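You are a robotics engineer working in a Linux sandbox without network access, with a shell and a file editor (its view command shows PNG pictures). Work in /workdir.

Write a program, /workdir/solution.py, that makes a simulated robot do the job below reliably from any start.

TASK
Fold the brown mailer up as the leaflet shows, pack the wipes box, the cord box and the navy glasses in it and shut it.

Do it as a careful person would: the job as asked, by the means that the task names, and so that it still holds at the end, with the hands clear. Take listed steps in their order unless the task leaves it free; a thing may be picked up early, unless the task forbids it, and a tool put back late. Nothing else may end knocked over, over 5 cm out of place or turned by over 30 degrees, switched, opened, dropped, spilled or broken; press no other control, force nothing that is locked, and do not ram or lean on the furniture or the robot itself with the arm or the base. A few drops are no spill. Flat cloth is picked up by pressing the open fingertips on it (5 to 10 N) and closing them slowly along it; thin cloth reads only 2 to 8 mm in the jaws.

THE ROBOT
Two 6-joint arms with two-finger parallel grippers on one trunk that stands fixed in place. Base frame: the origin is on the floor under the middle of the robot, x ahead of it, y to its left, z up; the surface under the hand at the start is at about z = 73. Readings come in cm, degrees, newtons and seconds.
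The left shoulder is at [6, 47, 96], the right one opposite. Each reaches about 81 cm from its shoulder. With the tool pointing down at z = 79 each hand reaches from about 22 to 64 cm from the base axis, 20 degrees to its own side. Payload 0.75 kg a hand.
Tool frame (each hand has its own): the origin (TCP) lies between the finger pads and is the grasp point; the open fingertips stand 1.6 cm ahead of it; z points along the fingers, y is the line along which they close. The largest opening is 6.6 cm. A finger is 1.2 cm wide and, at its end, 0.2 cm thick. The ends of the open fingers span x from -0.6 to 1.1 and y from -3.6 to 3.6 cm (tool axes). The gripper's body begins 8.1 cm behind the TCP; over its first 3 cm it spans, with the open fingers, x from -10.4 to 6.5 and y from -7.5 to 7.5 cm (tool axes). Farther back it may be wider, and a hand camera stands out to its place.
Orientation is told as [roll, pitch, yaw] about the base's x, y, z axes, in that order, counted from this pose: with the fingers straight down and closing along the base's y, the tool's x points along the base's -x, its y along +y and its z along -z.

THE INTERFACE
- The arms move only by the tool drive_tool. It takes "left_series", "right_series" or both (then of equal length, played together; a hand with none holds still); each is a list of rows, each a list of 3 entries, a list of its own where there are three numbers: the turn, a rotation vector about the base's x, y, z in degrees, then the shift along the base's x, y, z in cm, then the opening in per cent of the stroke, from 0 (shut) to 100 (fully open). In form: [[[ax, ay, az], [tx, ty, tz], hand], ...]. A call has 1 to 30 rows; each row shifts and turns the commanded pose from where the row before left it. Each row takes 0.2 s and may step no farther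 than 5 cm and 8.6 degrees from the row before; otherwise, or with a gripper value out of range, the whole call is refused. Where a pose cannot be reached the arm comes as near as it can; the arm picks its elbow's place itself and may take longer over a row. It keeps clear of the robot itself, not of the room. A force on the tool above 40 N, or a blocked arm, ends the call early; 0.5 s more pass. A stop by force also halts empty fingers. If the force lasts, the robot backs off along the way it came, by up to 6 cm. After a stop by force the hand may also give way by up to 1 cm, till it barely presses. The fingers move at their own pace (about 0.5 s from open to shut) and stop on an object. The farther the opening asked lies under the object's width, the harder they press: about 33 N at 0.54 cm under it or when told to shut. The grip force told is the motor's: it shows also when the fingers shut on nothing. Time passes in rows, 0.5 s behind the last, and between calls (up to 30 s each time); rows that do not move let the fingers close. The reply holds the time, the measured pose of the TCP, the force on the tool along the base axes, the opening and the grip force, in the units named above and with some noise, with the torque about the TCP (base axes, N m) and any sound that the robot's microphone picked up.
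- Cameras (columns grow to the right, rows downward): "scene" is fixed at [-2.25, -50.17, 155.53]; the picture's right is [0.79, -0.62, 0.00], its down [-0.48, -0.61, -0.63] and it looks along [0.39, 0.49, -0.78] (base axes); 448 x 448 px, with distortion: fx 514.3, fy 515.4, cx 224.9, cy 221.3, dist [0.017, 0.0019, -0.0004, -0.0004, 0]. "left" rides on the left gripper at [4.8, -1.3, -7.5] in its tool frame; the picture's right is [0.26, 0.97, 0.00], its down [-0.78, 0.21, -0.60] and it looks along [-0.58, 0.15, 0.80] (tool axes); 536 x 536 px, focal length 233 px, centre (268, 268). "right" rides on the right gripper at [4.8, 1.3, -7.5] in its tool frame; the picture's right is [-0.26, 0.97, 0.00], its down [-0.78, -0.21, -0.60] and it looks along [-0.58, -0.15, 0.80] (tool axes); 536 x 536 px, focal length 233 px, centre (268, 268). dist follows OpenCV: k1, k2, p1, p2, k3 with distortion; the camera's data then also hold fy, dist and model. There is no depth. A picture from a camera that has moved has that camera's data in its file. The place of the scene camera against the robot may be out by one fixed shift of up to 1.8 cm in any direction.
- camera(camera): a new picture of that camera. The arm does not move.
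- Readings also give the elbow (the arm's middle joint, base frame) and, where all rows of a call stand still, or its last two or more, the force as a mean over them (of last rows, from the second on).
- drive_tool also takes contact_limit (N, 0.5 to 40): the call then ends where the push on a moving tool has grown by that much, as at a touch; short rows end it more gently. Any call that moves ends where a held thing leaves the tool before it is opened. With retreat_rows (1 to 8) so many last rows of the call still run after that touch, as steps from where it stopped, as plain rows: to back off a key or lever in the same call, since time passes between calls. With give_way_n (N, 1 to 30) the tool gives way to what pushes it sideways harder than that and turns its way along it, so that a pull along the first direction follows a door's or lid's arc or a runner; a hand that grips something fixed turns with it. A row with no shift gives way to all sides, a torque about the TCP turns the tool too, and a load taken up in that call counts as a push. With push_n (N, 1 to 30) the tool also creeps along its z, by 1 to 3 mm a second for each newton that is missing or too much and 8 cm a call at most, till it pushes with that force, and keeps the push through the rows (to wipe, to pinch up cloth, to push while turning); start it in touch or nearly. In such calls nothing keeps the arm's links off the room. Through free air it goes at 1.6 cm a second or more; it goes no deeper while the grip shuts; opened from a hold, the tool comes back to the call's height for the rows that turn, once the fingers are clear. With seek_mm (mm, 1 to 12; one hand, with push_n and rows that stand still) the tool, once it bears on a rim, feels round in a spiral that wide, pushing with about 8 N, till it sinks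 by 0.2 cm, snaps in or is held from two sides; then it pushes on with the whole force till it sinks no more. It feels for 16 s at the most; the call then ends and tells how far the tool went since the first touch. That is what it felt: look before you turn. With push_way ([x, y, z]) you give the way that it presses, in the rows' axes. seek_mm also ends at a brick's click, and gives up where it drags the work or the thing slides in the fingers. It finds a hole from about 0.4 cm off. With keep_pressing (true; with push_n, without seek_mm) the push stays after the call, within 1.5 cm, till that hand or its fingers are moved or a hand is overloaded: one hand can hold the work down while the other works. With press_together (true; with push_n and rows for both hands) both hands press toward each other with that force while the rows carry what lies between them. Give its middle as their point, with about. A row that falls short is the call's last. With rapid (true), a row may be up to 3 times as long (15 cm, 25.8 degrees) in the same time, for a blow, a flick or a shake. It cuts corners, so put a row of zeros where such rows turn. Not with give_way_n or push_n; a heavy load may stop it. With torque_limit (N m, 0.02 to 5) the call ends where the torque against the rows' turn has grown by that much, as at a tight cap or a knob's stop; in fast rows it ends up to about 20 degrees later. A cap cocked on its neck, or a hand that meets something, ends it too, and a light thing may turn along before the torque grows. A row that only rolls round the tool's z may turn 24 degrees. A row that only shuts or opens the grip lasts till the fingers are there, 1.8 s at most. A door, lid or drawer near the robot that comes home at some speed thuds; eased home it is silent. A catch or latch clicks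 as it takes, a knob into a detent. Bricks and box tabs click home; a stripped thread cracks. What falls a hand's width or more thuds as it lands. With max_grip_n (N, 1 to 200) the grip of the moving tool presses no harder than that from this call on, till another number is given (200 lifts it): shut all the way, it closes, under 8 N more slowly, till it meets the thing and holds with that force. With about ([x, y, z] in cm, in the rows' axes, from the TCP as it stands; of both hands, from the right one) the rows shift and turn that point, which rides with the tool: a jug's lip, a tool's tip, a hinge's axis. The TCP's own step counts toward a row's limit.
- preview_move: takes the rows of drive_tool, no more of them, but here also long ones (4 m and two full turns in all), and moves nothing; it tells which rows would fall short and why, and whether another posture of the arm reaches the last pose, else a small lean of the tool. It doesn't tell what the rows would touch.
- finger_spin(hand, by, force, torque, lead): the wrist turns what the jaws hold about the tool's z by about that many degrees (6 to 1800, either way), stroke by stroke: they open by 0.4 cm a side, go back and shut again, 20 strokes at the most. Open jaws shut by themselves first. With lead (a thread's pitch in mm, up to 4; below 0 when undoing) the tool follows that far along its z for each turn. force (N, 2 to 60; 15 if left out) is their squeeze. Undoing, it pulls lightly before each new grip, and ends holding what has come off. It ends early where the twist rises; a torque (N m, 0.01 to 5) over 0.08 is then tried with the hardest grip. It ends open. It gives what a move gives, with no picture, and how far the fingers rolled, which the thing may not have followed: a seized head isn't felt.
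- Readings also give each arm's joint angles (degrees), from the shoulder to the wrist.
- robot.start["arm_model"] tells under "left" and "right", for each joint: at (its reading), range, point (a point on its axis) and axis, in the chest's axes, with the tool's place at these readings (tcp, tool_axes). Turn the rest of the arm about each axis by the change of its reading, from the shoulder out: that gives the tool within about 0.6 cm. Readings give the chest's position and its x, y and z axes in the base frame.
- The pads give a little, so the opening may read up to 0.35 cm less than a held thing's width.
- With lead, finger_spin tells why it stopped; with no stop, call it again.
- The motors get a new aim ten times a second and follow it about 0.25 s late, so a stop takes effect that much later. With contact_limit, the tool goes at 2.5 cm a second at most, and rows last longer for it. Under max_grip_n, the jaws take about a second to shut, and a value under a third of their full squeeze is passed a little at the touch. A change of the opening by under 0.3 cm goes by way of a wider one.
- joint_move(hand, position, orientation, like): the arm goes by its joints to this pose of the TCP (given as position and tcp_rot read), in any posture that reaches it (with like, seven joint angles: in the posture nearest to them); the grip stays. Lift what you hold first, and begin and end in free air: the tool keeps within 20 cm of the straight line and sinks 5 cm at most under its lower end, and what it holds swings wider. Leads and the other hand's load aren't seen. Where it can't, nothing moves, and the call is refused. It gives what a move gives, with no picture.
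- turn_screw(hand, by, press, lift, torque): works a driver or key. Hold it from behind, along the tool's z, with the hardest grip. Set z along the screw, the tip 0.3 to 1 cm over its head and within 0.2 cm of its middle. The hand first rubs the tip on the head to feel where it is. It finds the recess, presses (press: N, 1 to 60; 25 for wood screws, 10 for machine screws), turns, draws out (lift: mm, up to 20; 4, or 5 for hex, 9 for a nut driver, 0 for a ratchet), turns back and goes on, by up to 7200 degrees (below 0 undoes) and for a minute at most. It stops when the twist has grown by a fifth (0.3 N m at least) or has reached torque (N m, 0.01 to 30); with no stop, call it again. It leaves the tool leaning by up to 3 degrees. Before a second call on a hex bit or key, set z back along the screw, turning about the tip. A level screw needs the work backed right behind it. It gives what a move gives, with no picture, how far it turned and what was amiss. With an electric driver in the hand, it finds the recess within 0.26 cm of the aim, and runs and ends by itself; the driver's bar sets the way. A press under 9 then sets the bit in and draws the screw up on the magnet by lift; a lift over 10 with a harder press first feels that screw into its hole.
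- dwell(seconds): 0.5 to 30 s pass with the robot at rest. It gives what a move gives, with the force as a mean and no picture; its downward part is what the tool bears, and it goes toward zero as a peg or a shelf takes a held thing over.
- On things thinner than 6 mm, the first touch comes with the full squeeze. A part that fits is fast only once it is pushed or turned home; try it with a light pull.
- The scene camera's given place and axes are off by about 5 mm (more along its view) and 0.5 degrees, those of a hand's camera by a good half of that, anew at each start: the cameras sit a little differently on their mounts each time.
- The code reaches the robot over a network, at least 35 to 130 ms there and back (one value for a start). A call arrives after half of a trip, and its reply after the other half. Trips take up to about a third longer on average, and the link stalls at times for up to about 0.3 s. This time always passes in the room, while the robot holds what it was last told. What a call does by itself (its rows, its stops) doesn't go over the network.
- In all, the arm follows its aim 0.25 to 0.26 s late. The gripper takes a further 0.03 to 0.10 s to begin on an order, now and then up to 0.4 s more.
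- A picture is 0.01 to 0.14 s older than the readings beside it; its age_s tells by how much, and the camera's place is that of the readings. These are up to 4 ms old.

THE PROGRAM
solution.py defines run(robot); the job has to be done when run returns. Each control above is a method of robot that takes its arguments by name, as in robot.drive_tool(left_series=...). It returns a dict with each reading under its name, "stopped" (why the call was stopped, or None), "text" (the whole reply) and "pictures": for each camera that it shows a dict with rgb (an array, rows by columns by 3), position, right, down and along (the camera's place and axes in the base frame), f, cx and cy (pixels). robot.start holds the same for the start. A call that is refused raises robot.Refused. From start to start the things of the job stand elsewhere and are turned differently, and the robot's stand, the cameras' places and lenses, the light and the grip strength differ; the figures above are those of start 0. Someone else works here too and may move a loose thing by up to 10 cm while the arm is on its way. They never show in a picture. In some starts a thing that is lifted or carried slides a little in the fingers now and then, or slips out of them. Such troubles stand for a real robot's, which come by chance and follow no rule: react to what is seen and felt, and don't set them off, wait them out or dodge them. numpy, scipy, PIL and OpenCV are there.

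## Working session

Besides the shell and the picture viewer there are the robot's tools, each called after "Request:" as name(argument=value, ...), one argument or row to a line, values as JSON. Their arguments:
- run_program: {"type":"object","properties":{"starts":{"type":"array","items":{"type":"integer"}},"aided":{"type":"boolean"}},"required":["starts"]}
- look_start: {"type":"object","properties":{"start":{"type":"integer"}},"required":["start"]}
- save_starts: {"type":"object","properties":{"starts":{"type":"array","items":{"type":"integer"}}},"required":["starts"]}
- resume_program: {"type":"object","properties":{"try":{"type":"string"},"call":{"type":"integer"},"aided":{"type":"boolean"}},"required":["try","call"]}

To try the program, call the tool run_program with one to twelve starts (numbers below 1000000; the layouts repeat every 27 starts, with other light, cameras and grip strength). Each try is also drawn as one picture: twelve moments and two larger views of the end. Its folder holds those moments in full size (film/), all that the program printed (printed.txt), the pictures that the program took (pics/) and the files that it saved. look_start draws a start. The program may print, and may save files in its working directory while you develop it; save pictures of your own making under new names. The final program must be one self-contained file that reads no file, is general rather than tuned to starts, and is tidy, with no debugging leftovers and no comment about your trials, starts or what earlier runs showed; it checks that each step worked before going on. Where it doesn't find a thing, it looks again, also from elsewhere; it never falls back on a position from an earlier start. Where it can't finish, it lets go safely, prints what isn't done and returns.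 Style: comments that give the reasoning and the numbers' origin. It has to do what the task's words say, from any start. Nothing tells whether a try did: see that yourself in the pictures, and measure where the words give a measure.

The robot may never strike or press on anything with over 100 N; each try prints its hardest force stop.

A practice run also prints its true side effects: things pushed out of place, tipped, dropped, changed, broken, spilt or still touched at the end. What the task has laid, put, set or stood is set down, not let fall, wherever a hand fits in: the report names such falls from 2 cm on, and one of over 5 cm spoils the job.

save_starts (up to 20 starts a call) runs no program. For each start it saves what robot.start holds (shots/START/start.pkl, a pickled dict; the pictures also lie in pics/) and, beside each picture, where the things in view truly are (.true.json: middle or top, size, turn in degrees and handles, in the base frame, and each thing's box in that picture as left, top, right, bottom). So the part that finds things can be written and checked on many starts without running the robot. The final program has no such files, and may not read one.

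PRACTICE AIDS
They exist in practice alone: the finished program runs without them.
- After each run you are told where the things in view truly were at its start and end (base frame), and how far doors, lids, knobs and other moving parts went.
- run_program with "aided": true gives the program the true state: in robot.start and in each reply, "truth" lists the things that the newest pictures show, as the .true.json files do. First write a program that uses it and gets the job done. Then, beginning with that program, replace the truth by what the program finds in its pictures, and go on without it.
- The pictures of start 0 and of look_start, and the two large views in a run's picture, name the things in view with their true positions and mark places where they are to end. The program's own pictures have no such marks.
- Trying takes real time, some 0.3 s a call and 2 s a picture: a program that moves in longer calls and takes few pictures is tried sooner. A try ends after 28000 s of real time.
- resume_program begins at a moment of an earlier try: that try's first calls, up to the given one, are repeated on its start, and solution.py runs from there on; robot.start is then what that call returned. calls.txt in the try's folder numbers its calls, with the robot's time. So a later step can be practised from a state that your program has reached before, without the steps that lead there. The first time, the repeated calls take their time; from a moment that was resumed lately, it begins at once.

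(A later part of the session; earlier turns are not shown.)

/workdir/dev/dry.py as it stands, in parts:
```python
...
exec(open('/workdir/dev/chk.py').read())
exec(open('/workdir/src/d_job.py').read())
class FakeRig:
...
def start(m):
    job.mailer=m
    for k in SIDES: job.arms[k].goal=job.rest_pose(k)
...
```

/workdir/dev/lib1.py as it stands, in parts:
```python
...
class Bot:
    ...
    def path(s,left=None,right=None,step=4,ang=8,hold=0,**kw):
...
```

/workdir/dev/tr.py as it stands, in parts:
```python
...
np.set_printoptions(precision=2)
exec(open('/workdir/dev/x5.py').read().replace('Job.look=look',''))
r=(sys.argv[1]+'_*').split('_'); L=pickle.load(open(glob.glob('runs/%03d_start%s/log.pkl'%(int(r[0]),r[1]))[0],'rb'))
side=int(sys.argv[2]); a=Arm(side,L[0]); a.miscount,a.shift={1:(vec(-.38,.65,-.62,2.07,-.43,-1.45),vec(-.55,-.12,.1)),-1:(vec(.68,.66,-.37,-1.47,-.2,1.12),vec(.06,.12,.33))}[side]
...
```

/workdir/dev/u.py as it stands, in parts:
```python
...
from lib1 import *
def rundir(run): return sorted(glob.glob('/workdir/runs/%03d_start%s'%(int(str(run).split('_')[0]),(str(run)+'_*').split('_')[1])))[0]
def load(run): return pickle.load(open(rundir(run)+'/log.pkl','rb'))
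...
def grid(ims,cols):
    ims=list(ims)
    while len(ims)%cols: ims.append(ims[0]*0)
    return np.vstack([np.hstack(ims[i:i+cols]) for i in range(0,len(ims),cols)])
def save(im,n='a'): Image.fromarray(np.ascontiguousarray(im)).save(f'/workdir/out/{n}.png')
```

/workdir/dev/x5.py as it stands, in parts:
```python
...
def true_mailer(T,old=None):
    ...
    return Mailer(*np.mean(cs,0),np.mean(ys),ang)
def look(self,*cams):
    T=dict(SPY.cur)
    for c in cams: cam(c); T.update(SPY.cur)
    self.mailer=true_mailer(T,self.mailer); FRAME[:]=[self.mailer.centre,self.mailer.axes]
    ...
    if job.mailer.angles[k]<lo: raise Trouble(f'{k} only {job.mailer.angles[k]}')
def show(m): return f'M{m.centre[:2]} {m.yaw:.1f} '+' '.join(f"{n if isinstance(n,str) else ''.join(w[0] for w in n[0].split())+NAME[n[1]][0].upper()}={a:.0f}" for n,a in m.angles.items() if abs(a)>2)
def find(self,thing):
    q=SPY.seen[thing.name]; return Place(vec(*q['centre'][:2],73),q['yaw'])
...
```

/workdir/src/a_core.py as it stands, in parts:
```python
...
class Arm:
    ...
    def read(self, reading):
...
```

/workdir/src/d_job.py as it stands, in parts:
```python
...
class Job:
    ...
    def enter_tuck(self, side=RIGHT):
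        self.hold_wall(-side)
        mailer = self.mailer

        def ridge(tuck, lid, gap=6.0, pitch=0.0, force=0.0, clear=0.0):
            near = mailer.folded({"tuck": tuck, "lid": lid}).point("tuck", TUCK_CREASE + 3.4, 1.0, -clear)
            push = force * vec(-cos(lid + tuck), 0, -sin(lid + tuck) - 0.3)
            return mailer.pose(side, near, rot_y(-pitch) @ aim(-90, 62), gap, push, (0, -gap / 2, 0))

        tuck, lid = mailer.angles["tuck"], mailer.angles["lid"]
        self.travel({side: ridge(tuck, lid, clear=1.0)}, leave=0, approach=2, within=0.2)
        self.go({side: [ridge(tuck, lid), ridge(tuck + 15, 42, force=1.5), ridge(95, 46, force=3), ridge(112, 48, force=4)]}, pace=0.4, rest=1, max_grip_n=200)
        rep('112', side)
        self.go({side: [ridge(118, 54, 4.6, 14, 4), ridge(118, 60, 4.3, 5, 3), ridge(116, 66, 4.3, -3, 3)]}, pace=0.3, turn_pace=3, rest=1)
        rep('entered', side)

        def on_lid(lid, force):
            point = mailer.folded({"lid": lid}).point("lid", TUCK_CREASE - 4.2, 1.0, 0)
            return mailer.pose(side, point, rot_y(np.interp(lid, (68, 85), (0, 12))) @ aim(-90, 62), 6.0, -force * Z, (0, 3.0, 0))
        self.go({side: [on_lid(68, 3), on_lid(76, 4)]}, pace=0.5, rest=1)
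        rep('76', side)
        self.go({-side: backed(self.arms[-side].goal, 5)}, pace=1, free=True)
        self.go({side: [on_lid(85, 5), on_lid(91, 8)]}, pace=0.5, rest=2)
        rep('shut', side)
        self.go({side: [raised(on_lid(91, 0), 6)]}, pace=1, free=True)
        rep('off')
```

```bash
cd /workdir && python3 - <<'E'
s=open('src/d_job.py').read()
s=s.replace("ridge(118, 54, 4.6, 14, 4), ridge(118, 60, 4.3, 5, 3), ridge(116, 66, 4.3, -3, 3)","ridge(118, 54, 4.6, 14, 4), ridge(118, 60, 4.3, 20, 3), ridge(116, 66, 4.3, 24, 3)")
open('src/d_job.py','w').write(s)
E
python3 dev/dry.py "start(Mailer(38,0,0,{'front':90,'back':91,'lid':22,'tuck':55,('wing',1):94,('wing',-1):103,**EARS(80),**SIDEW(90)})); job.enter_tuck()"; cat runs/063_start5/printed.txt | tail -5 | cut -c1-300
```

```text
[-2. 21. 15.]: [l q[-28 6 122 -39 42 -35]] [r q[ 28 6 122 39 42 35]] hands 36.6 tip/tip
[-2. 21. 15.]: [l q[-28 6 122 -39 42 -35]] [r q[ 28 6 122 39 42 35]] hands 36.6 tip/tip
[-2. 22. 13.]: [l q[-19 12 125 -60 48 54]] [r q[ 28 6 122 39 42 35]] hands 38.3 tip/tip
[-1.7 12.4 10.3]: [l q[-30 24 121 -87 43 133]] [r q[ 28 6 122 39 42 35]] hands 30.9 tip/tip
[-1.7 9.2 7.8]: [l q[-34 30 116 -93 41 135]] [r q[ 28 6 122 39 42 35]] hands 28.4 tip/tip
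[-1.7 9.2 7. ]: [l q[-34 31 116 -94 41 137]] [r q[ 28 6 122 39 42 35]] hands 28.7 tip/tip
[-1.7 9.2 7. ]: [l q[-34 31 116 -94 41 137]] [r q[ 28 6 122 39 42 35]] hands 28.7 tip/tip
-- held
[ -2. -21. 15.]: [l q[-34 31 116 -94 41 137]] [r q[ 28 6 122 39 42 35]] hands 28.7 tip/tip
[ -2. -21. 15.]: [l q[-34 31 116 -94 41 137]] [r q[ 28 6 122 39 42 35]] hands 28.7 tip/tip
[ -2. -22. 13.]: [l q[-34 31 116 -94 41 137]] [r q[ 26 9 122 41 42 -32]] hands 28.9 tip/tip
[ 1.1 -1.9 19.2]: [l q[-34 31 116 -94 41 137]] [r q[ 47 28 78 23 55 -54]] hands 12.6 block/tip
[ 1.1 -1. 17.4]: [l q[-34 31 116 -94 41 137]] [r q[ 47 30 78 24 53 -54]] hands 12.0 block/fin+1
[ 0.9 -1. 16.5]: [l q[-34 31 116 -94 41 137]] [r q[ 48 31 79 24 51 -55]] hands 11.5 block/block
[-1.9 -1. 12.5]: [l q[-34 31 116 -94 41 137]] [r q[ 50 31 88 26 43 -57] fin-1/lid=-2.3] hands 8.8 block/block
[-1.5 -1. 10.7]: [l q[-34 31 116 -94 41 137]] [r q[ 50 33 88 28 41 -59] fin-1/lid=-4.1 rail/tuck=1.0 cam/tuck=0.2] hands 7.9 block/block
[-0.7 -1. 9.8]: [l q[-34 31 116 -94 41 137]] [r q[ 49 34 87 28 41 -60] rail/lid=1.1 fin-1/lid=-5.0 rail/tuck=0.2 fin+1/tuck=-0.1 cam/tuck=-0.4 rail/wing=1.1] hands 7.7 block/block
-- 112
[-1.5 -1. 9.4]: [l q[-34 31 116 -94 41 137]] [r q[ 54 30 97 15 23 -52] fin-1/lid=-2.7 rail/tuck=-0.5 fin-1/tuck=-1.5 cam/tuck=0.5] hands 7.5 block/block
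[-1.9 -1. 8.6]: [l q[-34 31 116 -94 41 137]] [r q[ 57 30 101 1 16 -40] fin-1/lid=-0.4 rail/tuck=-1.1 fin-1/tuck=-2.8] hands 7.5 block/block
[-2.1 -1. 7.8]: [l q[-34 31 116 -94 41 137]] [r q[ 58 30 103 -18 11 -21]!! rail/lid=1.2 rail/tuck=-1.6 fin-1/tuck=-2.7] hands 7.7 block/block
-- entered
[-3.3 -1. 8.7]: [l q[-34 31 116 -94 41 137]] [r q[ 51 33 92 30 36 -60] rail/lid=0.1 fin-1/lid=-3.0 rail/tuck=-1.4 fin-1/tuck=-0.9 cam/tuck=0.7 rail/wing=0.6] hands 7.4 block/block
[-3.5 -1. 8.2]: [l q[-34 31 116 -94 41 137]] [r q[ 50 35 89 34 42 -61] rail/lid=-0.8 fin-1/lid=-3.6 rail/tuck=-2.4 fin-1/tuck=-0.3 cam/tuck=0.7 rail/wing=0.2] hands 7.4 block/block
-- 76
[-1.7 13.2 10.1]: [l q[-29 24 121 -87 44 134]] [r q[ 50 35 89 34 42 -61] rail/lid=-0.8 fin-1/lid=-3.6 rail/tuck=-2.4 fin-1/tuck=-0.3 cam/tuck=0.7 rail/wing=0.2] hands 11.6 block/block
[-3.6 -1. 7.6]: [l q[-29 24 121 -87 44 134]] [r q[ 48 38 85 37 48 -62] rail/lid=-1.5 fin-1/lid=-4.5 rail/tuck=-2.8 cam/tuck=0.8 rail/wing=-0.4] hands 11.7 block/block
[-3.7 -1. 7. ]: [l q[-29 24 121 -87 44 134]] [r q[ 48 39 85 38 48 -63] rail/lid=-1.8 fin-1/lid=-4.8 rail/tuck=-2.7 cam/tuck=1.2 rail/wing=-0.8 wrist/wing=1.2] hands 11.8 block/block
-- shut
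[-3.7 -1. 13. ]: [l q[-29 24 121 -87 44 134]] [r q[ 48 33 83 34 54 -57] fin-1/lid=-1.3 fin-1/tuck=-0.9] hands 11.4 block/block
-- off
377 58: r p[ 1.03 -5.52 9.19] e[-0.06 -0.04 0.03] F[ 0. -0. 3.] g0.62 | M[36.1, 2.2, 73.1] 2 t0 bw=91 l=53 rbe=90 rfe=89 riw=88 rlw=172 row=90 rwt=91 tf=55
378 24: r p[ 3.49 -5.65 11. ] e[ 0.13 -0.18 -0.14] F[-2. -2. 2.] g0.62 | M[36.4, 2.2, 73.2] 2 t0 bw=91 llw=95 l=20 rbe=90 rfe=89 riw=88 rlw=172 row=90 rwt=91 tf=55
379 off: | M[37.0, 2.4, 73.1] 4 t0 lbe=90 llw=94 lwt=77 l=22 rbe=90 rfe=89 riw=88 rlw=103 row=90 rwt=91 tf=55
382 M[37.03 2.4 ] 3.9 front=88 back=87 lid=22 tuck=55 beL=90 feL=90 oL=90 tL=77 iL=102 wL=94 beR=90 feR=89 oR=90 tR=91 iR=88 wR=103: | M[37.0, 2.4, 73.1] 4 t0 lfe=90 liw=102 llw=94 low=90 lwt=77 l=22 riw=88 rlw=103 row=90 rwt=91 tf=55
384 ABORT an arm was stopped on its way: l p[-2.11 21.03 15.02] e[-0.11 0.03 0.02] F[0. 1. 1.] g6.5 r p[-1.63 -2.39 16.03] e[-2.92 -2.39 0.39] F[0. 0. 1.] g6.4 | M[37.0, 2.5, 73.1] 4 t0 bw=91 fw=88 llw=94 l=32 riw=88 rlw=103 row=90 rwt=91 tf=55
```

```bash
cd /workdir && sed -i 's/return mailer.pose(side, near, rot_y(-pitch) @ aim(-90, 62), gap, push/return mailer.pose(side, near, rot_y(-pitch) @ aim(-90, 62 + 0.35 * pitch), gap, push/' src/d_job.py && python3 dev/dry.py "start(Mailer(37,2.4,4,{'front':90,'back':91,'lid':22,'tuck':55,('wing',1):94,('wing',-1):103,**EARS(80),**SIDEW(90)})); job.enter_tuck()" | sed -n '/112/,/entered/p' | cut -c1-100; ./mk e37 63 382
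```

```text
-- 112
[-1.4 -1.1 9.4]: [l q[ -34 28 125 -103 40 145]] [r q[ 57 34 88 6 31 -44] fin-1/lid=-2.4 fin-1/tuck=-
[-1.8 -1.1 8.6]: [l q[ -34 28 125 -103 40 145]] [r q[ 60 34 91 -8 27 -31] fin-1/lid=-0.3 fin-1/tuck=
[-2.1 -1.1 7.8]: [l q[ -34 28 125 -103 40 145]] [r q[ 62 34 93 -21 25 -19] fin-1/tuck=-2.7 rail/tuck
-- entered
```

Request:
resume_program(
  try="063_start5",
  call=382,
  aided=true,
)

```text
start 5: the program ran to its end; ended at 809 s after 18 calls; force stops 0; side effects: none; picture: runs/065_start5/film.png
truly, at the start (base frame, cm): brown mailer middle [33.8, 1.3, 73.1], turned -87.0 degrees; wipes box middle [56.7, -19.9, 73.8], turned 136.0 degrees; brown mailer inside top [34.2, 1.4, 73.3], turned -87.0 degrees; cord box middle [57.9, 21.3, 73.8], turned 0.0 degrees; navy glasses middle [33.9, -26.8, 74.3], turned -11.0 degrees; brown mailer left outer wall middle [33.1, 14.3, 73.1], turned to -0.0 degrees (shut 90.0, open 0.0); brown mailer left back ear middle [41.3, 13.5, 73.1], turned to 0.0 degrees (shut 90.0, open 0.0); brown mailer left wall top middle [32.9, 17.8, 73.1], turned to -0.0 degrees (shut 90.0, open 0.0); brown mailer back wall middle [42.1, 1.8, 73.1], turned to -0.0 degrees (shut 90.0, open 0.0); brown mailer left front ear middle [25.0, 12.6, 73.1], turned to -0.0 degrees (shut 90.0, open 0.0); brown mailer front wall middle [25.5, 0.9, 73.1], turned to -0.0 degrees (shut 90.0, open 0.0); navy glasses right temple middle [33.5, -25.9, 73.8], turned to 87.6 degrees (shut 88.0, open 0.0); brown mailer left inner wall middle [32.7, 21.2, 73.1], turned to -0.0 degrees (shut 90.0, open 0.0); navy glasses left temple middle [34.5, -26.0, 73.2], turned to 85.0 degrees (shut 85.0, open 0.0); brown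 mailer left lid wing middle [49.6, 13.2, 73.1], turned to 0.0 degrees (shut 90.0, open 0.0); orange sunglasses middle [39.6, -44.9, 73.9], turned -87.0 degrees
truly, at the end (base frame, cm): brown mailer left wall top middle [36.2, 11.9, 79.5], turned to 77.2 degrees (shut 90.0, open 0.0); brown mailer lid middle [36.9, 2.4, 79.2], turned to 91.4 degrees (shut 90.0, open 0.0); brown mailer left outer wall middle [36.2, 12.2, 76.3], turned to 89.7 degrees (shut 90.0, open 0.0); brown mailer left inner wall middle [36.3, 11.5, 76.5], turned to 101.9 degrees (shut 90.0, open 0.0); brown mailer left front ear middle [33.2, 11.7, 76.3], turned to 89.5 degrees (shut 90.0, open 0.0); brown mailer right wall top middle [37.5, -7.1, 79.4], turned to 90.8 degrees (shut 90.0, open 0.0); brown mailer front wall middle [31.6, 2.1, 76.3], turned to 87.4 degrees (shut 90.0, open 0.0); brown mailer tuck flap middle [32.0, 2.1, 76.2], turned to 88.1 degrees (shut 90.0, open 0.0); brown mailer right inner wall middle [37.5, -6.7, 76.4], turned to 88.5 degrees (shut 90.0, open 0.0); brown mailer back wall middle [41.9, 2.7, 76.3], turned to 91.2 degrees (shut 90.0, open 0.0); brown mailer right outer wall middle [37.5, -7.4, 76.3], turned to 89.6 degrees (shut 90.0, open 0.0); sun stick middle [31.3, -41.5, 74.2], turned -94.0 degrees
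truly, parts that move: brown mailer left outer wall turns from 90 (shut) to 0 (open) degrees: -0 at the start, -0 to 90.4 on the way, 89.7 at the end; brown mailer left back ear turns from 90 (shut) to 0 (open) degrees: 0 at the start, 0 to 0 on the way, 0 at the end; brown mailer left wall top turns from 90 (shut) to 0 (open) degrees: -0 at the start, -0 to 77.3 on the way, 77.2 at the end; brown mailer back wall turns from 90 (shut) to 0 (open) degrees: -0 at the start, -0 to 91.2 on the way, 91.2 at the end; brown mailer left front ear turns from 90 (shut) to 0 (open) degrees: -0 at the start, -0 to 90.1 on the way, 89.5 at the end; brown mailer front wall turns from 90 (shut) to 0 (open) degrees: -0 at the start, -0 to 87.5 on the way, 87.4 at the end; navy glasses right temple turns from 88 (shut) to 0 (open) degrees: 87.6 at the start, 87.6 to 87.6 on the way, 87.6 at the end; brown mailer left inner wall turns from 90 (shut) to 0 (open) degrees: -0 at the start, -0 to 101.9 on the way, 101.9 at the end
387 held: l p[-1.59 9.06 7.25] e[ 0.11 -0.15 0.21] F[-3. 3. 20.] g4.58 | M[37.0, 2.4, 73.1] 4 t0 lfe=90 liw=102 llw=94 low=90 lwt=77 l=22 riw=88 rlw=103 row=90 rwt=91
391 112: r p[-0.41 -1.08 9.77] e[ 0.31 -0.08 -0.04] F[-6. -3. 3.] g6.1 | M[37.1, 2.4, 73.1] 4 t0 lfe=90 liw=102 llw=94 low=90 lwt=77 l=49 rlw=103 rwt=91 tf=115
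392 entered: r p[-1.85 -0.97 8.17] e[0.29 0.03 0.36] F[-3. -1. 6.] g4.42 | M[37.1, 2.4, 73.1] 4 t0 fw=88 lfe=90 liw=102 llw=94 low=90 lwt=77 l=67 rlw=103 tf=115
393 76: r p[-2.82 -1.35 8.11] e[ 0.71 -0.35 -0.08] F[ 1. -1. 4.] g6.05 | M[37.1, 2.4, 73.1] 4 t0 fw=87 lfe=90 liw=102 llw=94 low=90 lwt=77 l=79 rlw=103 tf=98
395 shut: r p[-3.16 -1.32 7.34] e[ 0.5 -0.32 0.32] F[-1. -4. 16.] g5.92 | M[36.9, 2.4, 73.1] 4 t0 fw=87 liw=102 low=90 lwt=77 l=92 riw=88 rlw=103 rwt=91 tf=88
396 off: | M[36.9, 2.4, 73.1] 4 t0 fw=87 lfe=90 liw=102 llw=94 low=90 lwt=77 l=91 rlw=103 rwt=91 tf=88
399 M[36.86 2.4 ] 3.9 front=87 back=91 lid=91 tuck=88 beL=90 feL=90 oL=90 tL=77 iL=102 wL=94 beR=90 feR=89 oR=90 tR=91 iR=88 wR=103: | M[36.9, 2.4, 73.1] 4 t0 bw=91 fw=87 lfe=90 liw=102 low=90 lwt=77 l=91 riw=88 rlw=103 row=90 rwt=91 tf=88
400 end: | M[36.9, 2.4, 73.1] 4 t0 bw=91 fw=87 lfe=90 liw=102 low=90 lwt=77 l=91 riw=88 rlw=103 row=90 rwt=91 tf=88
```

View /workdir/runs/065_start5/film.png

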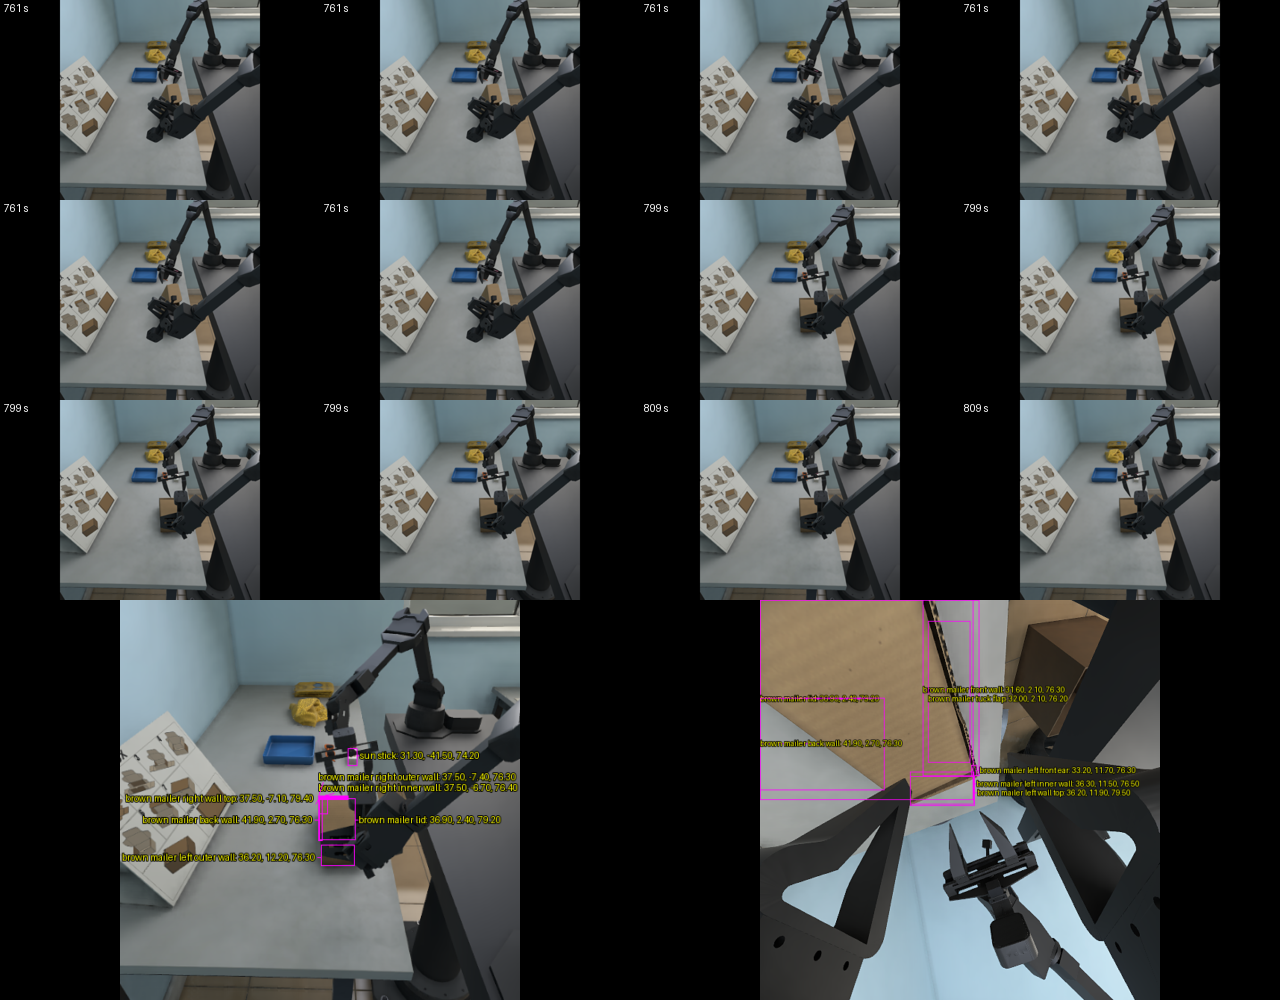

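```bash
cd /workdir; cp src/d_job.py dev/d_job_065.bak; cat dev/e22.py dev/e23.py; ls runs | tr '\n' ' '
```

```text
def main(robot):
    self=job=setup5(robot); job.look('scene'); side=1; mailer=job.mailer
    def hook(angle, force=0.0, clear=0.0):
        radius, depth = (WALL, 1.2) if angle < 105 else (5.2, 0)
        edge = mailer.folded({"front": angle}).point("front", -HALF_DEPTH - radius, 5.5, 0)
        return mailer.pose(side, edge - clear * X, rot_y(-4 - 0.15 * min(angle,135)) @ aim(-90, 75, 180), STROKE,
                           force * unit((np.interp(angle,(135,165),(1,0.2)), 0, np.interp(angle, (20, 90, 135), (0.4, 0, -1.5)))),
                           (-CORNER, STROKE / 2 + 0.1, -depth))
    self.rig.place({side:[raised(hook(62,clear=0.8),3),hook(62,clear=0.8)]})
    for a,f in((148,12),(154,16),(160,20),(166,25)):
        self.go({side: [hook(80, 2), hook(95, 3), hook(115, 4), hook(135, 5), hook(a, f)]}, pace=0.8, rest=2); rep(f'{a}',side)
        self.go({side: [hook(135), hook(110), hook(85), hook(62, clear=0.8)]}, pace=1.5, free=True); rep('off')
    job.look('scene','left')
def main(robot):
    self=job=setup5(robot); job.look(); side=1
    self.go({side:[raised(self.arms[side].goal,4)]},free=True)
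    job.crease_back(); job.look('scene'); rep('look')
    job.press_back(); job.look('scene','left','right'); rep('look')
003_start0 004_start5 005_start5 006_start5 007_start5 008_start22 008_start32 008_start5 009_start5 010_start5 011_start5 012_start5 013_start5 014_start5 015_start5 016_start5 017_start5 018_start5 019_start5 020_start5 021_start5 022_start5 023_start5 024_start5 025_start5 026_start5 027_start5 028_start5 029_start5 030_start5 031_start5 032_start5 033_start5 034_start5 035_start5 036_start5 037_start5 038_start5 039_start5 040_start5 041_start5 042_start5 043_start5 044_start5 045_start5 046_start5 047_start5 048_start5 049_start5 050_start5 051_start5 052_start5 053_start5 054_start5 055_start5 056_start5 057_start5 058_start5 059_start5 060_start5 061_start5 062_start5 063_start5 064_start5 065_start5 
```

```bash
cd /workdir && cat dev/fit0.py dev/cal3.py dev/gen_cal.py; grep -l "camera" dev/e0*.py; cat runs/008_start22/calls.txt | head -50 | cut -c1-100
```

```text
from u import *
from scipy.optimize import least_squares
from scipy.ndimage import map_coordinates
half=[(-11.4,1.2),(-11.4,9.5),(-11.35,11.3),(-9.7,14.1),(-6,14.1),None,(-5.28,14.5),(-5.28,16.0),None,(-4.85,17),(-4.7,22.95),(-1.2,22.95),None,(1.2,22.95),(4.7,22.95),(4.85,17),None,(5.28,16.0),(5.28,14.5),None,(6,14.1),(9.7,14.1),(11.35,11.3),None,(12.35,10.9),(13.9,12.7),(15.9,13.95),(18.8,13.95),(20.9,8.8),None,(21.6,8.1),(25,8.1),None,(27.05,6),(27.05,0)]
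def pts():
    P=[];N=[]
    for sg in(1,-1):
        for a,b in zip(half,half[1:]):
            if a is None or b is None: continue
            a=A(*a);b=A(*b);n=max(1,int(np.linalg.norm(b-a)/0.4)); t=unit(b-a)
            for i in range(n):
                p=a+(b-a)*(i+.5)/n; P.append([p[0],p[1]*sg,0.3]); N.append([-t[1],t[0]*sg,0])
    return np.array(P),np.array(N)
P0,N0=pts()
def brown(rgb):
    f=cv2.GaussianBlur(rgb.astype(np.float32),(0,0),0.7)
    return f[...,0]-f[...,2], f.max(-1)
def moved(pic,x,about):
    R=Rot.from_rotvec(x[:3],degrees=True).as_matrix(); q=dict(pic)
    for k in('right','down','along'): q[k]=R@pic[k]
    q['position']=about+R@(pic['position']-about)+x[3:6]
    if len(x)>6: q['f']=pic['f']*(1+x[6]/100)
    return q
def fit(pic,c,M,about,nx=6):
    B,V=brown(pic['rgb']); P=P0@M.T+c; N=N0@M.T; x=np.zeros(nx)
    dark=cv2.dilate(cv2.morphologyEx((V<70).astype(np.uint8),cv2.MORPH_OPEN,np.ones((9,9))),np.ones((7,7)))
    for rad in(20,14,8,5,3,3):
        q=moved(pic,x,about); a=proj(q,P); T=np.cross(N,Z); t=proj(q,P+.1*T)-a; t/=np.linalg.norm(t,axis=1)[:,None]; n=np.c_[-t[:,1],t[:,0]]
        n*=np.sign(((proj(q,P+.1*N)-a)*n).sum(1))[:,None]
        s=np.arange(-rad-1,rad+1.01,.25); xy=a[:,None]+n[:,None]*s[None,:,None]-.5
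        pr=np.mean([map_coordinates(B,[xy[...,1]+k*t[:,1:],xy[...,0]+k*t[:,:1]],order=1) for k in(-1,0,1)],0); g=pr[:,:-8]-pr[:,8:]; i=g.argmax(1); off=s[4:-4][i]
        e=a+n*off[:,None]
        ok=(g.max(1)>8)&(a>4).all(1)&(a<B.shape[0]-4).all(1)&(map_coordinates(dark,[e[:,1],e[:,0]],order=0)==0)
        f=lambda x:np.r_[((proj(moved(pic,x,about),P[ok])-e[ok])*n[ok]).sum(1),x*0.05]
        r=least_squares(f,x,loss='cauchy',f_scale=rad/5); x=r.x
    return x,ok.sum(),np.median(abs(r.fun))
if __name__=='__main__':
    L=load(4); c,M=frame(L[0]['truth']); c=A(33.8,1.34,73); ims=[]
    for r in L:
        if r['kind']!='cam': last=r;continue
        for k,p in r['pictures'].items():
            if r['n']>17: continue
            ab=A(*last[k+'_position']) if k!='scene' else p['position']
            x,n,m=fit(p,c,M,ab); x7,_,m7=fit(p,c,M,ab,7)
            Rt=rpy2R(last[k+'_tcp_rot']) if k!='scene' else np.eye(3)
            print(r['n'],k,x,n,round(m,2),'tool',x[:3]@Rt,x[3:]@Rt,'| f',x7[6].round(2),round(m7,2))
            if r['n'] in(6,7,13,14):
                s=20;im=rectify(moved(p,x,ab),c,M,s=s,ur=(-13,29),vr=(-1,24) if k=='left' else (-24,1)).copy()
                if k=='right': im=im[:,::-1].copy()
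                for q in P0: cv2.circle(im,(int((24-q[1])*s),int((29-q[0])*s)),1,(255,0,0),-1)
                ims.append(im)
    save(grid(ims,4))
from u import *
from fit0 import moved,P0
from scipy.optimize import least_squares
ex=lambda v:Rot.from_rotvec(v,degrees=True).as_matrix()
rv=lambda R:Rot.from_matrix(R).as_rotvec(degrees=True)
D0=pickle.load(open('cal.pkl','rb')); runs=['8_5','8_32','8_22']
for h in H:
    D=[d for d in D0 if d['h']==h and d['m']<.35 and d['cnt']>100]
    for d in D: d['q']=ik(h,d['p'],d['R']); d['G']=gravity(h,d['q'])
    print(h,len(D),'cam in tool',np.mean([(d['pic']['position']-d['p'])@d['R'] for d in D],0),np.std([(d['pic']['position']-d['p'])@d['R'] for d in D],0),[np.mean([d['pic'][k]@d['R'] for d in D],0).round(4).tolist() for k in('right','down','along')])
    for name,pri in(('off+grav',(.01,.01,100,100)),('+base',(.01,.01,100,.05)),('+backlash',(.01,.01,.05,100)),('all',(.01,.01,.05,.05))):
        def f(x):
            o=[]
            for d in D:
                k=21+12*runs.index(d['run']); y=x[k:k+12]
                p,R=fk(h,d['q']+x[:6]+x[6:12]*d['G']+x[12:18]*np.tanh(d['G']/.05)+y[:6]); p=p+x[18:21]
                c=p+R@((d['pic']['position']-d['p'])@d['R']+y[9:12]); R=R@ex(y[6:9]); p=c-R@((d['pic']['position']-d['p'])@d['R'])
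                e=rv(R@d['R'].T)-d['x'][:3]; tgt=d['pic']['position']+15*d['pic']['along']
                o.append(np.r_[e*.3,p-d['p']-d['x'][3:]+np.cross(np.radians(e),tgt-d['p'])])
            return np.concatenate(o+[x[:21]*np.repeat(pri,[6,6,6,3]),x[21:]*.2])
        r=least_squares(f,np.zeros(57),loss='soft_l1',f_scale=.1)
        print(name,'res',np.median(abs(r.fun[:-57].reshape(-1,6)),0)*1.48/A(.3,.3,.3,1,1,1),r.x[:6],r.x[6:12],r.x[12:18],r.x[18:21])
    print(r.x[21:].reshape(3,-1))
from u import *
from geo import *
from fit0 import P0
rng=np.random.default_rng(1); F=Fr(A(33.8,1.3,73),np.eye(3))
CAM={'left':([4.8,-1.3,-7.5],[.26,.97,0],[-.78,.21,-.6],[-.58,.15,.8]),'right':([4.8,1.3,-7.5],[-.26,.97,0],[-.78,-.21,-.6],[-.58,-.15,.8])}
L=load(4); mask={h:cv2.erode((np.max([r['pictures'][h]['rgb'].max(-1) for r in L if h in r['pictures']],0)>95).astype(np.uint8),np.ones((9,9))) for h in H}
pickle.dump(mask,open('mask.pkl','wb'))
def camof(h,p,R): c=CAM[h]; return dict(position=p+R@c[0],right=R@unit(c[1]),down=R@unit(c[2]),along=R@unit(c[3]),f=233,cx=268,cy=268)
def pose(h):
    s=SIDE[h]
    while 1:
        tip=A(rng.uniform(-6,16),s*rng.uniform(2,24),rng.uniform(4,15)); z=sph(-s*rng.uniform(20,140),rng.uniform(35,95)); R=tool(z,-X)@Rz(rng.uniform(-180,180))
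        p,R,_=F(tip,R); q=ik(h,p,R)
        if not np.isfinite(q).all() or q[1]>58 or q[2]<35 or abs(q[3])>120 or not 20<q[4]<110 or abs(q[5])>150: continue
        c,_=hand_cloud(h,p,R,100)
        if slab_gap(c)<4 or c[:,2].min()<76.5 or c[:,0].max()>62: continue
        uv=proj(camof(h,p,R),P0+F.c); ok=(uv>5).all(1)&(uv<530).all(1); ok[ok]=mask[h][uv[ok,1].astype(int),uv[ok,0].astype(int)]>0
        if ok.sum()>150: return (p,R,100),q
out=[];prev=None
while len(out)<22:
    (l,ql),(r,qr)=pose('left'),pose('right')
    if prev is not None:
        while abs(ql-prev[2]).max()>100: l,ql=pose('left')
        while abs(qr-prev[3]).max()>100: r,qr=pose('right')
    elif max(abs(ql[3]),abs(qr[3]),abs(ql[5]),abs(qr[5]))>70: continue
    good=True
    for t in (1,.25,.5,.75) if prev else (1,):
        mid=lambda a,b:(a[0]+(b[0]-a[0])*t,Rot.from_rotvec(Rot.from_matrix(b[1]@a[1].T).as_rotvec()*t).as_matrix()@a[1],100)
        a,b=(mid(prev[0],l),mid(prev[1],r)) if prev else (l,r)
        if gap(a,b)[0]<5 or any(slab_gap(c)<3 or c[:,2].min()<76 for c in(hand_cloud('left',*a)[0],hand_cloud('right',*b)[0])) or min(ik('left',*a[:2])[4],ik('right',*b[:2])[4])<18: good=False;break
    if not good: continue
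    prev=(l,r,ql,qr); out.append([np.r_[x[0],R2rpy(x[1])].round(1).tolist() for x in(l,r)])
open('e05.py','w').write('POSES='+repr(out)+'''
def main(b):
    rng=np.random.default_rng(0)
    for i,(l,r) in enumerate(POSES):
        b.go(left=(l[:3],rpy2R(l[3:]),100),right=(r[:3],rpy2R(r[3:]),100))
        if i%4==0: b.go(left=(None,None,100),right=(None,None,100),hold=3)
        if i%4==1: b.go(left=(b.p['left']+rng.normal(size=3)*.7,None,100),right=(b.p['right']+rng.normal(size=3)*.7,None,100))
        b.cam('left','right')
    b.cam('scene')
''')
1 3.0 s drive_tool
2 4.4 s drive_tool
3 4.5 s camera
4 4.7 s camera
5 7.5 s drive_tool
6 8.3 s drive_tool
7 8.4 s camera
8 8.5 s camera
9 12.1 s drive_tool
10 12.2 s camera
11 12.4 s camera
12 16.2 s drive_tool
13 16.3 s camera
14 16.5 s camera
15 18.1 s drive_tool
16 19.5 s drive_tool
17 19.6 s camera
18 19.7 s camera
19 23.1 s drive_tool
20 23.9 s drive_tool
21 24.0 s camera
22 24.1 s camera
23 26.7 s drive_tool
24 26.8 s camera
25 26.9 s camera
26 28.1 s drive_tool
27 28.2 s camera
28 28.4 s camera
29 30.4 s drive_tool
30 31.8 s drive_tool
31 31.9 s camera
32 32.0 s camera
33 33.9 s drive_tool
34 34.9 s drive_tool
35 35.0 s camera
36 35.1 s camera
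37 36.8 s drive_tool
38 36.9 s camera
39 37.0 s camera
40 38.7 s drive_tool
41 38.8 s camera
42 38.9 s camera
43 41.4 s drive_tool
44 42.8 s drive_tool
45 42.9 s camera
46 43.0 s camera
47 46.1 s drive_tool
48 47.0 s drive_tool
49 47.1 s camera
50 47.2 s camera
```

```bash
cd /workdir/dev && python3 cal3.py; cd ..; python3 - <<'E'
import sys; sys.path.insert(0,'dev')
from u import *
ims=[]
for s in range(27):
    S=pickle.load(open(f'shots/{s}/start.pkl','rb'))
    ims.append(np.hstack([cv2.resize(S['pictures'][k]['rgb'],(165,165),interpolation=cv2.INTER_AREA) for k in('scene','left','right')]))
    if s==0: print(S.keys(), {k:v for k,v in S['pictures']['scene'].items() if k!='rgb'},{k:v for k,v in S['pictures']['left'].items() if k!='rgb'})
    print(s,S['left_position'],S['right_position'],np.round(S['pictures']['scene']['position']),S['pictures']['scene']['f'],S['pictures']['scene']['rgb'].shape,S['pictures']['left']['f'],S['pictures']['left']['rgb'].shape,'dist' in S['pictures']['left'])
save(grid(ims,3))
E
```

```text
left 60 cam in tool [ 4.82 -1.27 -7.46] [0.04 0.05 0.03] [[0.2558, 0.9667, -0.0003], [-0.7761, 0.2051, -0.5964], [-0.5765, 0.1528, 0.8027]]
off+grav res [0.25 0.13 0.11 0.04 0.09 0.07] [-0.6  -0.57  0.62  1.6  -0.7  -1.88] [ 0.    0.05 -0.15  0.26  0.12 -0.75] [ 0. -0.  0.  0.  0.  0.] [-0. -0.  0.]
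+base res [0.21 0.15 0.1  0.04 0.09 0.06] [-0.18  0.74 -0.44  1.74 -0.66 -1.55] [-0.   -0.02 -0.05  0.12 -0.04 -0.7 ] [ 0.  0. -0. -0.  0. -0.] [-0.55 -0.12  0.26]
+backlash res [0.24 0.12 0.11 0.04 0.1  0.07] [-0.61 -0.54  0.62  1.57 -0.7  -1.9 ] [ 0.    0.06 -0.16  0.18 -0.03 -1.03] [-0.   -0.02  0.02  0.07  0.05  0.02] [-0. -0.  0.]
all res [0.21 0.14 0.11 0.04 0.08 0.06] [-0.18  0.71 -0.43  1.75 -0.65 -1.55] [-0.   -0.02 -0.05  0.13 -0.11  0.21] [ 0.    0.03 -0.02 -0.01  0.02 -0.07] [-0.55 -0.12  0.25]
[[-0.2   0.07 -0.05  0.32  0.22  0.1  -0.25  0.05  0.1   0.08 -0.09 -0.11]
 [-0.3   0.14 -0.12  0.27  0.2   0.18 -0.27  0.13  0.17  0.24  0.03 -0.19]
 [ 1.   -0.22  0.17 -4.42 -0.63 -0.32  0.33 -0.27 -0.34  0.41 -0.03 -0.1 ]]
right 58 cam in tool [ 4.82  1.28 -7.45] [0.03 0.04 0.03] [[-0.2564, 0.9666, 0.0002], [-0.7752, -0.2055, -0.5973], [-0.5773, -0.1533, 0.802]]
off+grav res [0.13 0.2  0.13 0.04 0.09 0.08] [ 0.7   0.18 -0.21 -1.62  0.28  1.52] [-0.    0.05 -0.16 -0.33 -0.04  1.78] [ 0.  0. -0.  0. -0.  0.] [0. 0. 0.]
+base res [0.12 0.21 0.1  0.04 0.09 0.07] [ 0.63  0.66 -0.29 -1.54 -0.    1.39] [ 0.    0.01 -0.05  0.18  0.02  1.05] [ 0.  0. -0.  0. -0.  0.] [0.05 0.11 0.39]
+backlash res [0.13 0.21 0.14 0.04 0.09 0.07] [ 0.7   0.17 -0.2  -1.55  0.29  1.52] [ 0.    0.05 -0.16 -0.37  0.17  1.32] [-0.    0.01 -0.01  0.08 -0.05  0.04] [0. 0. 0.]
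all res [0.13 0.2  0.1  0.05 0.09 0.07] [ 0.63  0.6  -0.26 -1.5   0.    1.4 ] [ 0.    0.01 -0.05  0.14  0.2  -0.8 ] [-0.    0.02 -0.01  0.06 -0.04  0.13] [0.06 0.12 0.38]
[[ 0.05  0.    0.04  0.03 -0.2  -0.28  0.12  0.18 -0.3   0.14  0.24 -0.11]
 [ 0.08  0.03 -0.01  0.03 -0.21 -0.24 -0.18  0.34 -0.27 -0.09  0.32  0.1 ]
 [-0.13 -0.03 -0.03 -0.06  0.58  1.14 -0.29 -0.03  1.12  0.27  0.15 -0.14]]
dict_keys(['stopped', 'text', 'time_s', 'left_position', 'left_tcp_rot', 'left_wrist_force', 'left_ft_torque', 'left_opening', 'left_finger_force', 'left_joint angles', 'left_elbow', 'right_position', 'right_tcp_rot', 'right_wrist_force', 'right_ft_torque', 'right_opening', 'right_finger_force', 'right_joint angles', 'right_elbow', 'chest position', 'chest axes', 'pictures', 'arm_model']) {'position': array([ -2.25, -50.17, 155.53]), 'right': array([ 0.79, -0.62,  0.  ]), 'down': array([-0.48, -0.61, -0.63]), 'along': array([ 0.39,  0.49, -0.78]), 'f': 514.3, 'cx': 224.9, 'cy': 221.3, 'fy': 515.4, 'dist': array([ 0.02,  0.  , -0.  , -0.  ,  0.  ]), 'model': 'radial', 'age_s': 0.028} {'position': array([ 29.75,   5.63, 104.96]), 'right': array([-0.25,  0.97,  0.02]), 'down': array([0.79, 0.19, 0.59]), 'along': array([ 0.57,  0.17, -0.81]), 'f': 233.1, 'cx': 268.0, 'cy': 268.0, 'age_s': 0.029}
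0 [34.52, 7.09, 97.44] [46.26, -33.6, 100.81] [ -2. -50. 156.] 514.3 (448, 448, 3) 233.1 (536, 536, 3) False
1 [32.0, 15.09, 101.57] [38.83, -15.06, 96.62] [ 18.  71. 134.] 436.4 (448, 448, 3) 233.1 (536, 536, 3) False
2 [37.92, 17.52, 97.88] [32.68, -13.19, 103.64] [ -66. -116.  233.] 598.6 (448, 448, 3) 233.1 (536, 536, 3) False
3 [28.72, -1.34, 93.08] [30.17, -37.23, 100.4] [ 22. -80. 135.] 409.0 (448, 448, 3) 233.1 (536, 536, 3) False
4 [34.68, 6.41, 102.65] [33.4, -32.65, 99.44] [ 21.  65. 134.] 533.2 (448, 448, 3) 233.1 (536, 536, 3) False
5 [34.22, 8.53, 97.02] [45.84, -29.03, 97.66] [ 40.  70. 132.] 381.1 (448, 448, 3) 233.1 (536, 536, 3) False
6 [39.23, 14.14, 96.46] [32.33, -14.11, 100.3] [ 24.  63. 146.] 399.5 (448, 448, 3) 233.1 (536, 536, 3) False
7 [33.51, 11.28, 101.76] [43.16, -25.49, 99.9] [ 12. -73. 134.] 470.7 (448, 448, 3) 233.1 (536, 536, 3) False
8 [34.61, 6.72, 96.62] [37.52, -18.2, 98.18] [  3.  91. 155.] 598.0 (448, 448, 3) 233.1 (536, 536, 3) False
9 [33.88, 24.49, 101.76] [43.87, -73.89, 91.94] [ -14. -114.  230.] 598.6 (448, 448, 3) 233.1 (536, 536, 3) False
10 [31.35, 16.49, 104.05] [33.63, -10.46, 97.33] [ 24.  99. 153.] 598.6 (448, 448, 3) 233.1 (536, 536, 3) False
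11 [35.21, 2.31, 96.91] [36.85, -36.24, 96.95] [ 15. -61. 154.] 448.4 (448, 448, 3) 233.1 (536, 536, 3) False
12 [28.51, 4.95, 105.35] [36.43, -20.42, 101.77] [  1.  95. 152.] 598.6 (448, 448, 3) 233.1 (536, 536, 3) False
13 [28.17, 6.46, 104.64] [35.3, -22.15, 98.77] [ 22.  54. 147.] 388.5 (448, 448, 3) 233.1 (536, 536, 3) False
14 [34.24, 8.47, 103.27] [36.92, -19.52, 102.69] [ 14.  92. 167.] 539.4 (448, 448, 3) 233.1 (536, 536, 3) False
15 [27.91, 7.63, 105.46] [34.91, -22.96, 104.04] [ 19.  69. 139.] 530.0 (448, 448, 3) 233.1 (536, 536, 3) False
16 [32.49, 14.05, 106.06] [33.46, -11.11, 104.07] [  9.  82. 175.] 598.6 (448, 448, 3) 233.1 (536, 536, 3) False
17 [34.0, 9.46, 101.31] [35.14, -22.61, 106.12] [ 22.   5. 170.] 378.0 (448, 448, 3) 233.1 (536, 536, 3) False
18 [34.71, 6.35, 97.5] [39.54, -25.36, 102.06] [ 12.  64. 136.] 420.0 (448, 448, 3) 233.1 (536, 536, 3) False
19 [34.02, 9.61, 102.05] [31.88, -15.29, 101.04] [ 28.  65. 145.] 458.0 (448, 448, 3) 233.1 (536, 536, 3) False
20 [37.35, 18.58, 95.99] [32.17, -14.5, 99.64] [ 34.  55. 157.] 408.8 (448, 448, 3) 233.1 (536, 536, 3) False
21 [34.09, 9.21, 100.84] [39.72, -20.84, 97.04] [-28. -82. 222.] 598.6 (448, 448, 3) 233.1 (536, 536, 3) False
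22 [32.89, 12.99, 99.03] [36.71, -19.82, 97.23] [ 15.  67. 137.] 598.6 (448, 448, 3) 233.1 (536, 536, 3) False
23 [33.09, 12.44, 101.55] [32.58, -13.63, 103.28] [-45. -81. 203.] 598.6 (448, 448, 3) 233.1 (536, 536, 3) False
24 [37.9, 17.52, 97.59] [32.12, -14.64, 102.11] [ 15.  62. 148.] 385.8 (448, 448, 3) 233.1 (536, 536, 3) False
25 [40.23, 10.71, 96.37] [31.79, -15.5, 103.23] [-16. 107. 197.] 598.6 (448, 448, 3) 233.1 (536, 536, 3) False
26 [28.92, 0.65, 106.22] [49.03, -34.6, 96.12] [-11. -71. 181.] 598.6 (448, 448, 3) 233.1 (536, 536, 3) False
```

View /workdir/out/a.png

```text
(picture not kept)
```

```bash
cd /workdir && cat > dev/v0.py <<'E'
import sys,glob,pickle
exec(''.join(open(f).read() for f in sorted(glob.glob('/workdir/src/[a-c]_*.py'))))
np.set_printoptions(precision=2,suppress=True,linewidth=200)
from PIL import Image
def rundir(run): return sorted(glob.glob('/workdir/runs/%03d_start%s'%(int(str(run).split('_')[0]),(str(run)+'_*').split('_')[1])))[0]
def load(run): return pickle.load(open(rundir(run)+'/log.pkl','rb'))
def grid(ims,cols):
    ims=list(ims)
    while len(ims)%cols: ims.append(ims[0]*0)
    return np.vstack([np.hstack(ims[i:i+cols]) for i in range(0,len(ims),cols)])
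def save(im,n='a'): Image.fromarray(np.ascontiguousarray(im)).save(f'/workdir/out/{n}.png')
_s=open('/workdir/dev/x5.py').read()
exec(_s[_s.index('TN={'):_s.index('def look(')]); exec(_s[_s.index('def show('):_s.index('def find(')])
E
python3 - <<'E'
exec(open('dev/v0.py').read())
ims=[]
for run in (19,41,44,48,53,58,63,65):
    L=load(run); T={}; m=None; cams=[]
    for r in L:
        if r['kind']!='camera': last=r; T={}
        T.update({q['name']:q for q in r.get('truth') or []})
        try: m=true_mailer(T,m)
        except Exception as e: pass
        if r['kind']=='camera' and 'scene' not in r['pictures']: cams.append((r,last,m))
    print(run,len(cams))
    for r,last,m in cams[-2:] if run in (44,53,63) else cams[-1:]:
        (k,p),=r['pictures'].items(); ims.append(cv2.resize(p['rgb'],(480,480)))
save(grid(ims[:12],3))
E
```

```text
19 0
41 2
44 5
48 3
53 4
58 15
63 2
65 2
```

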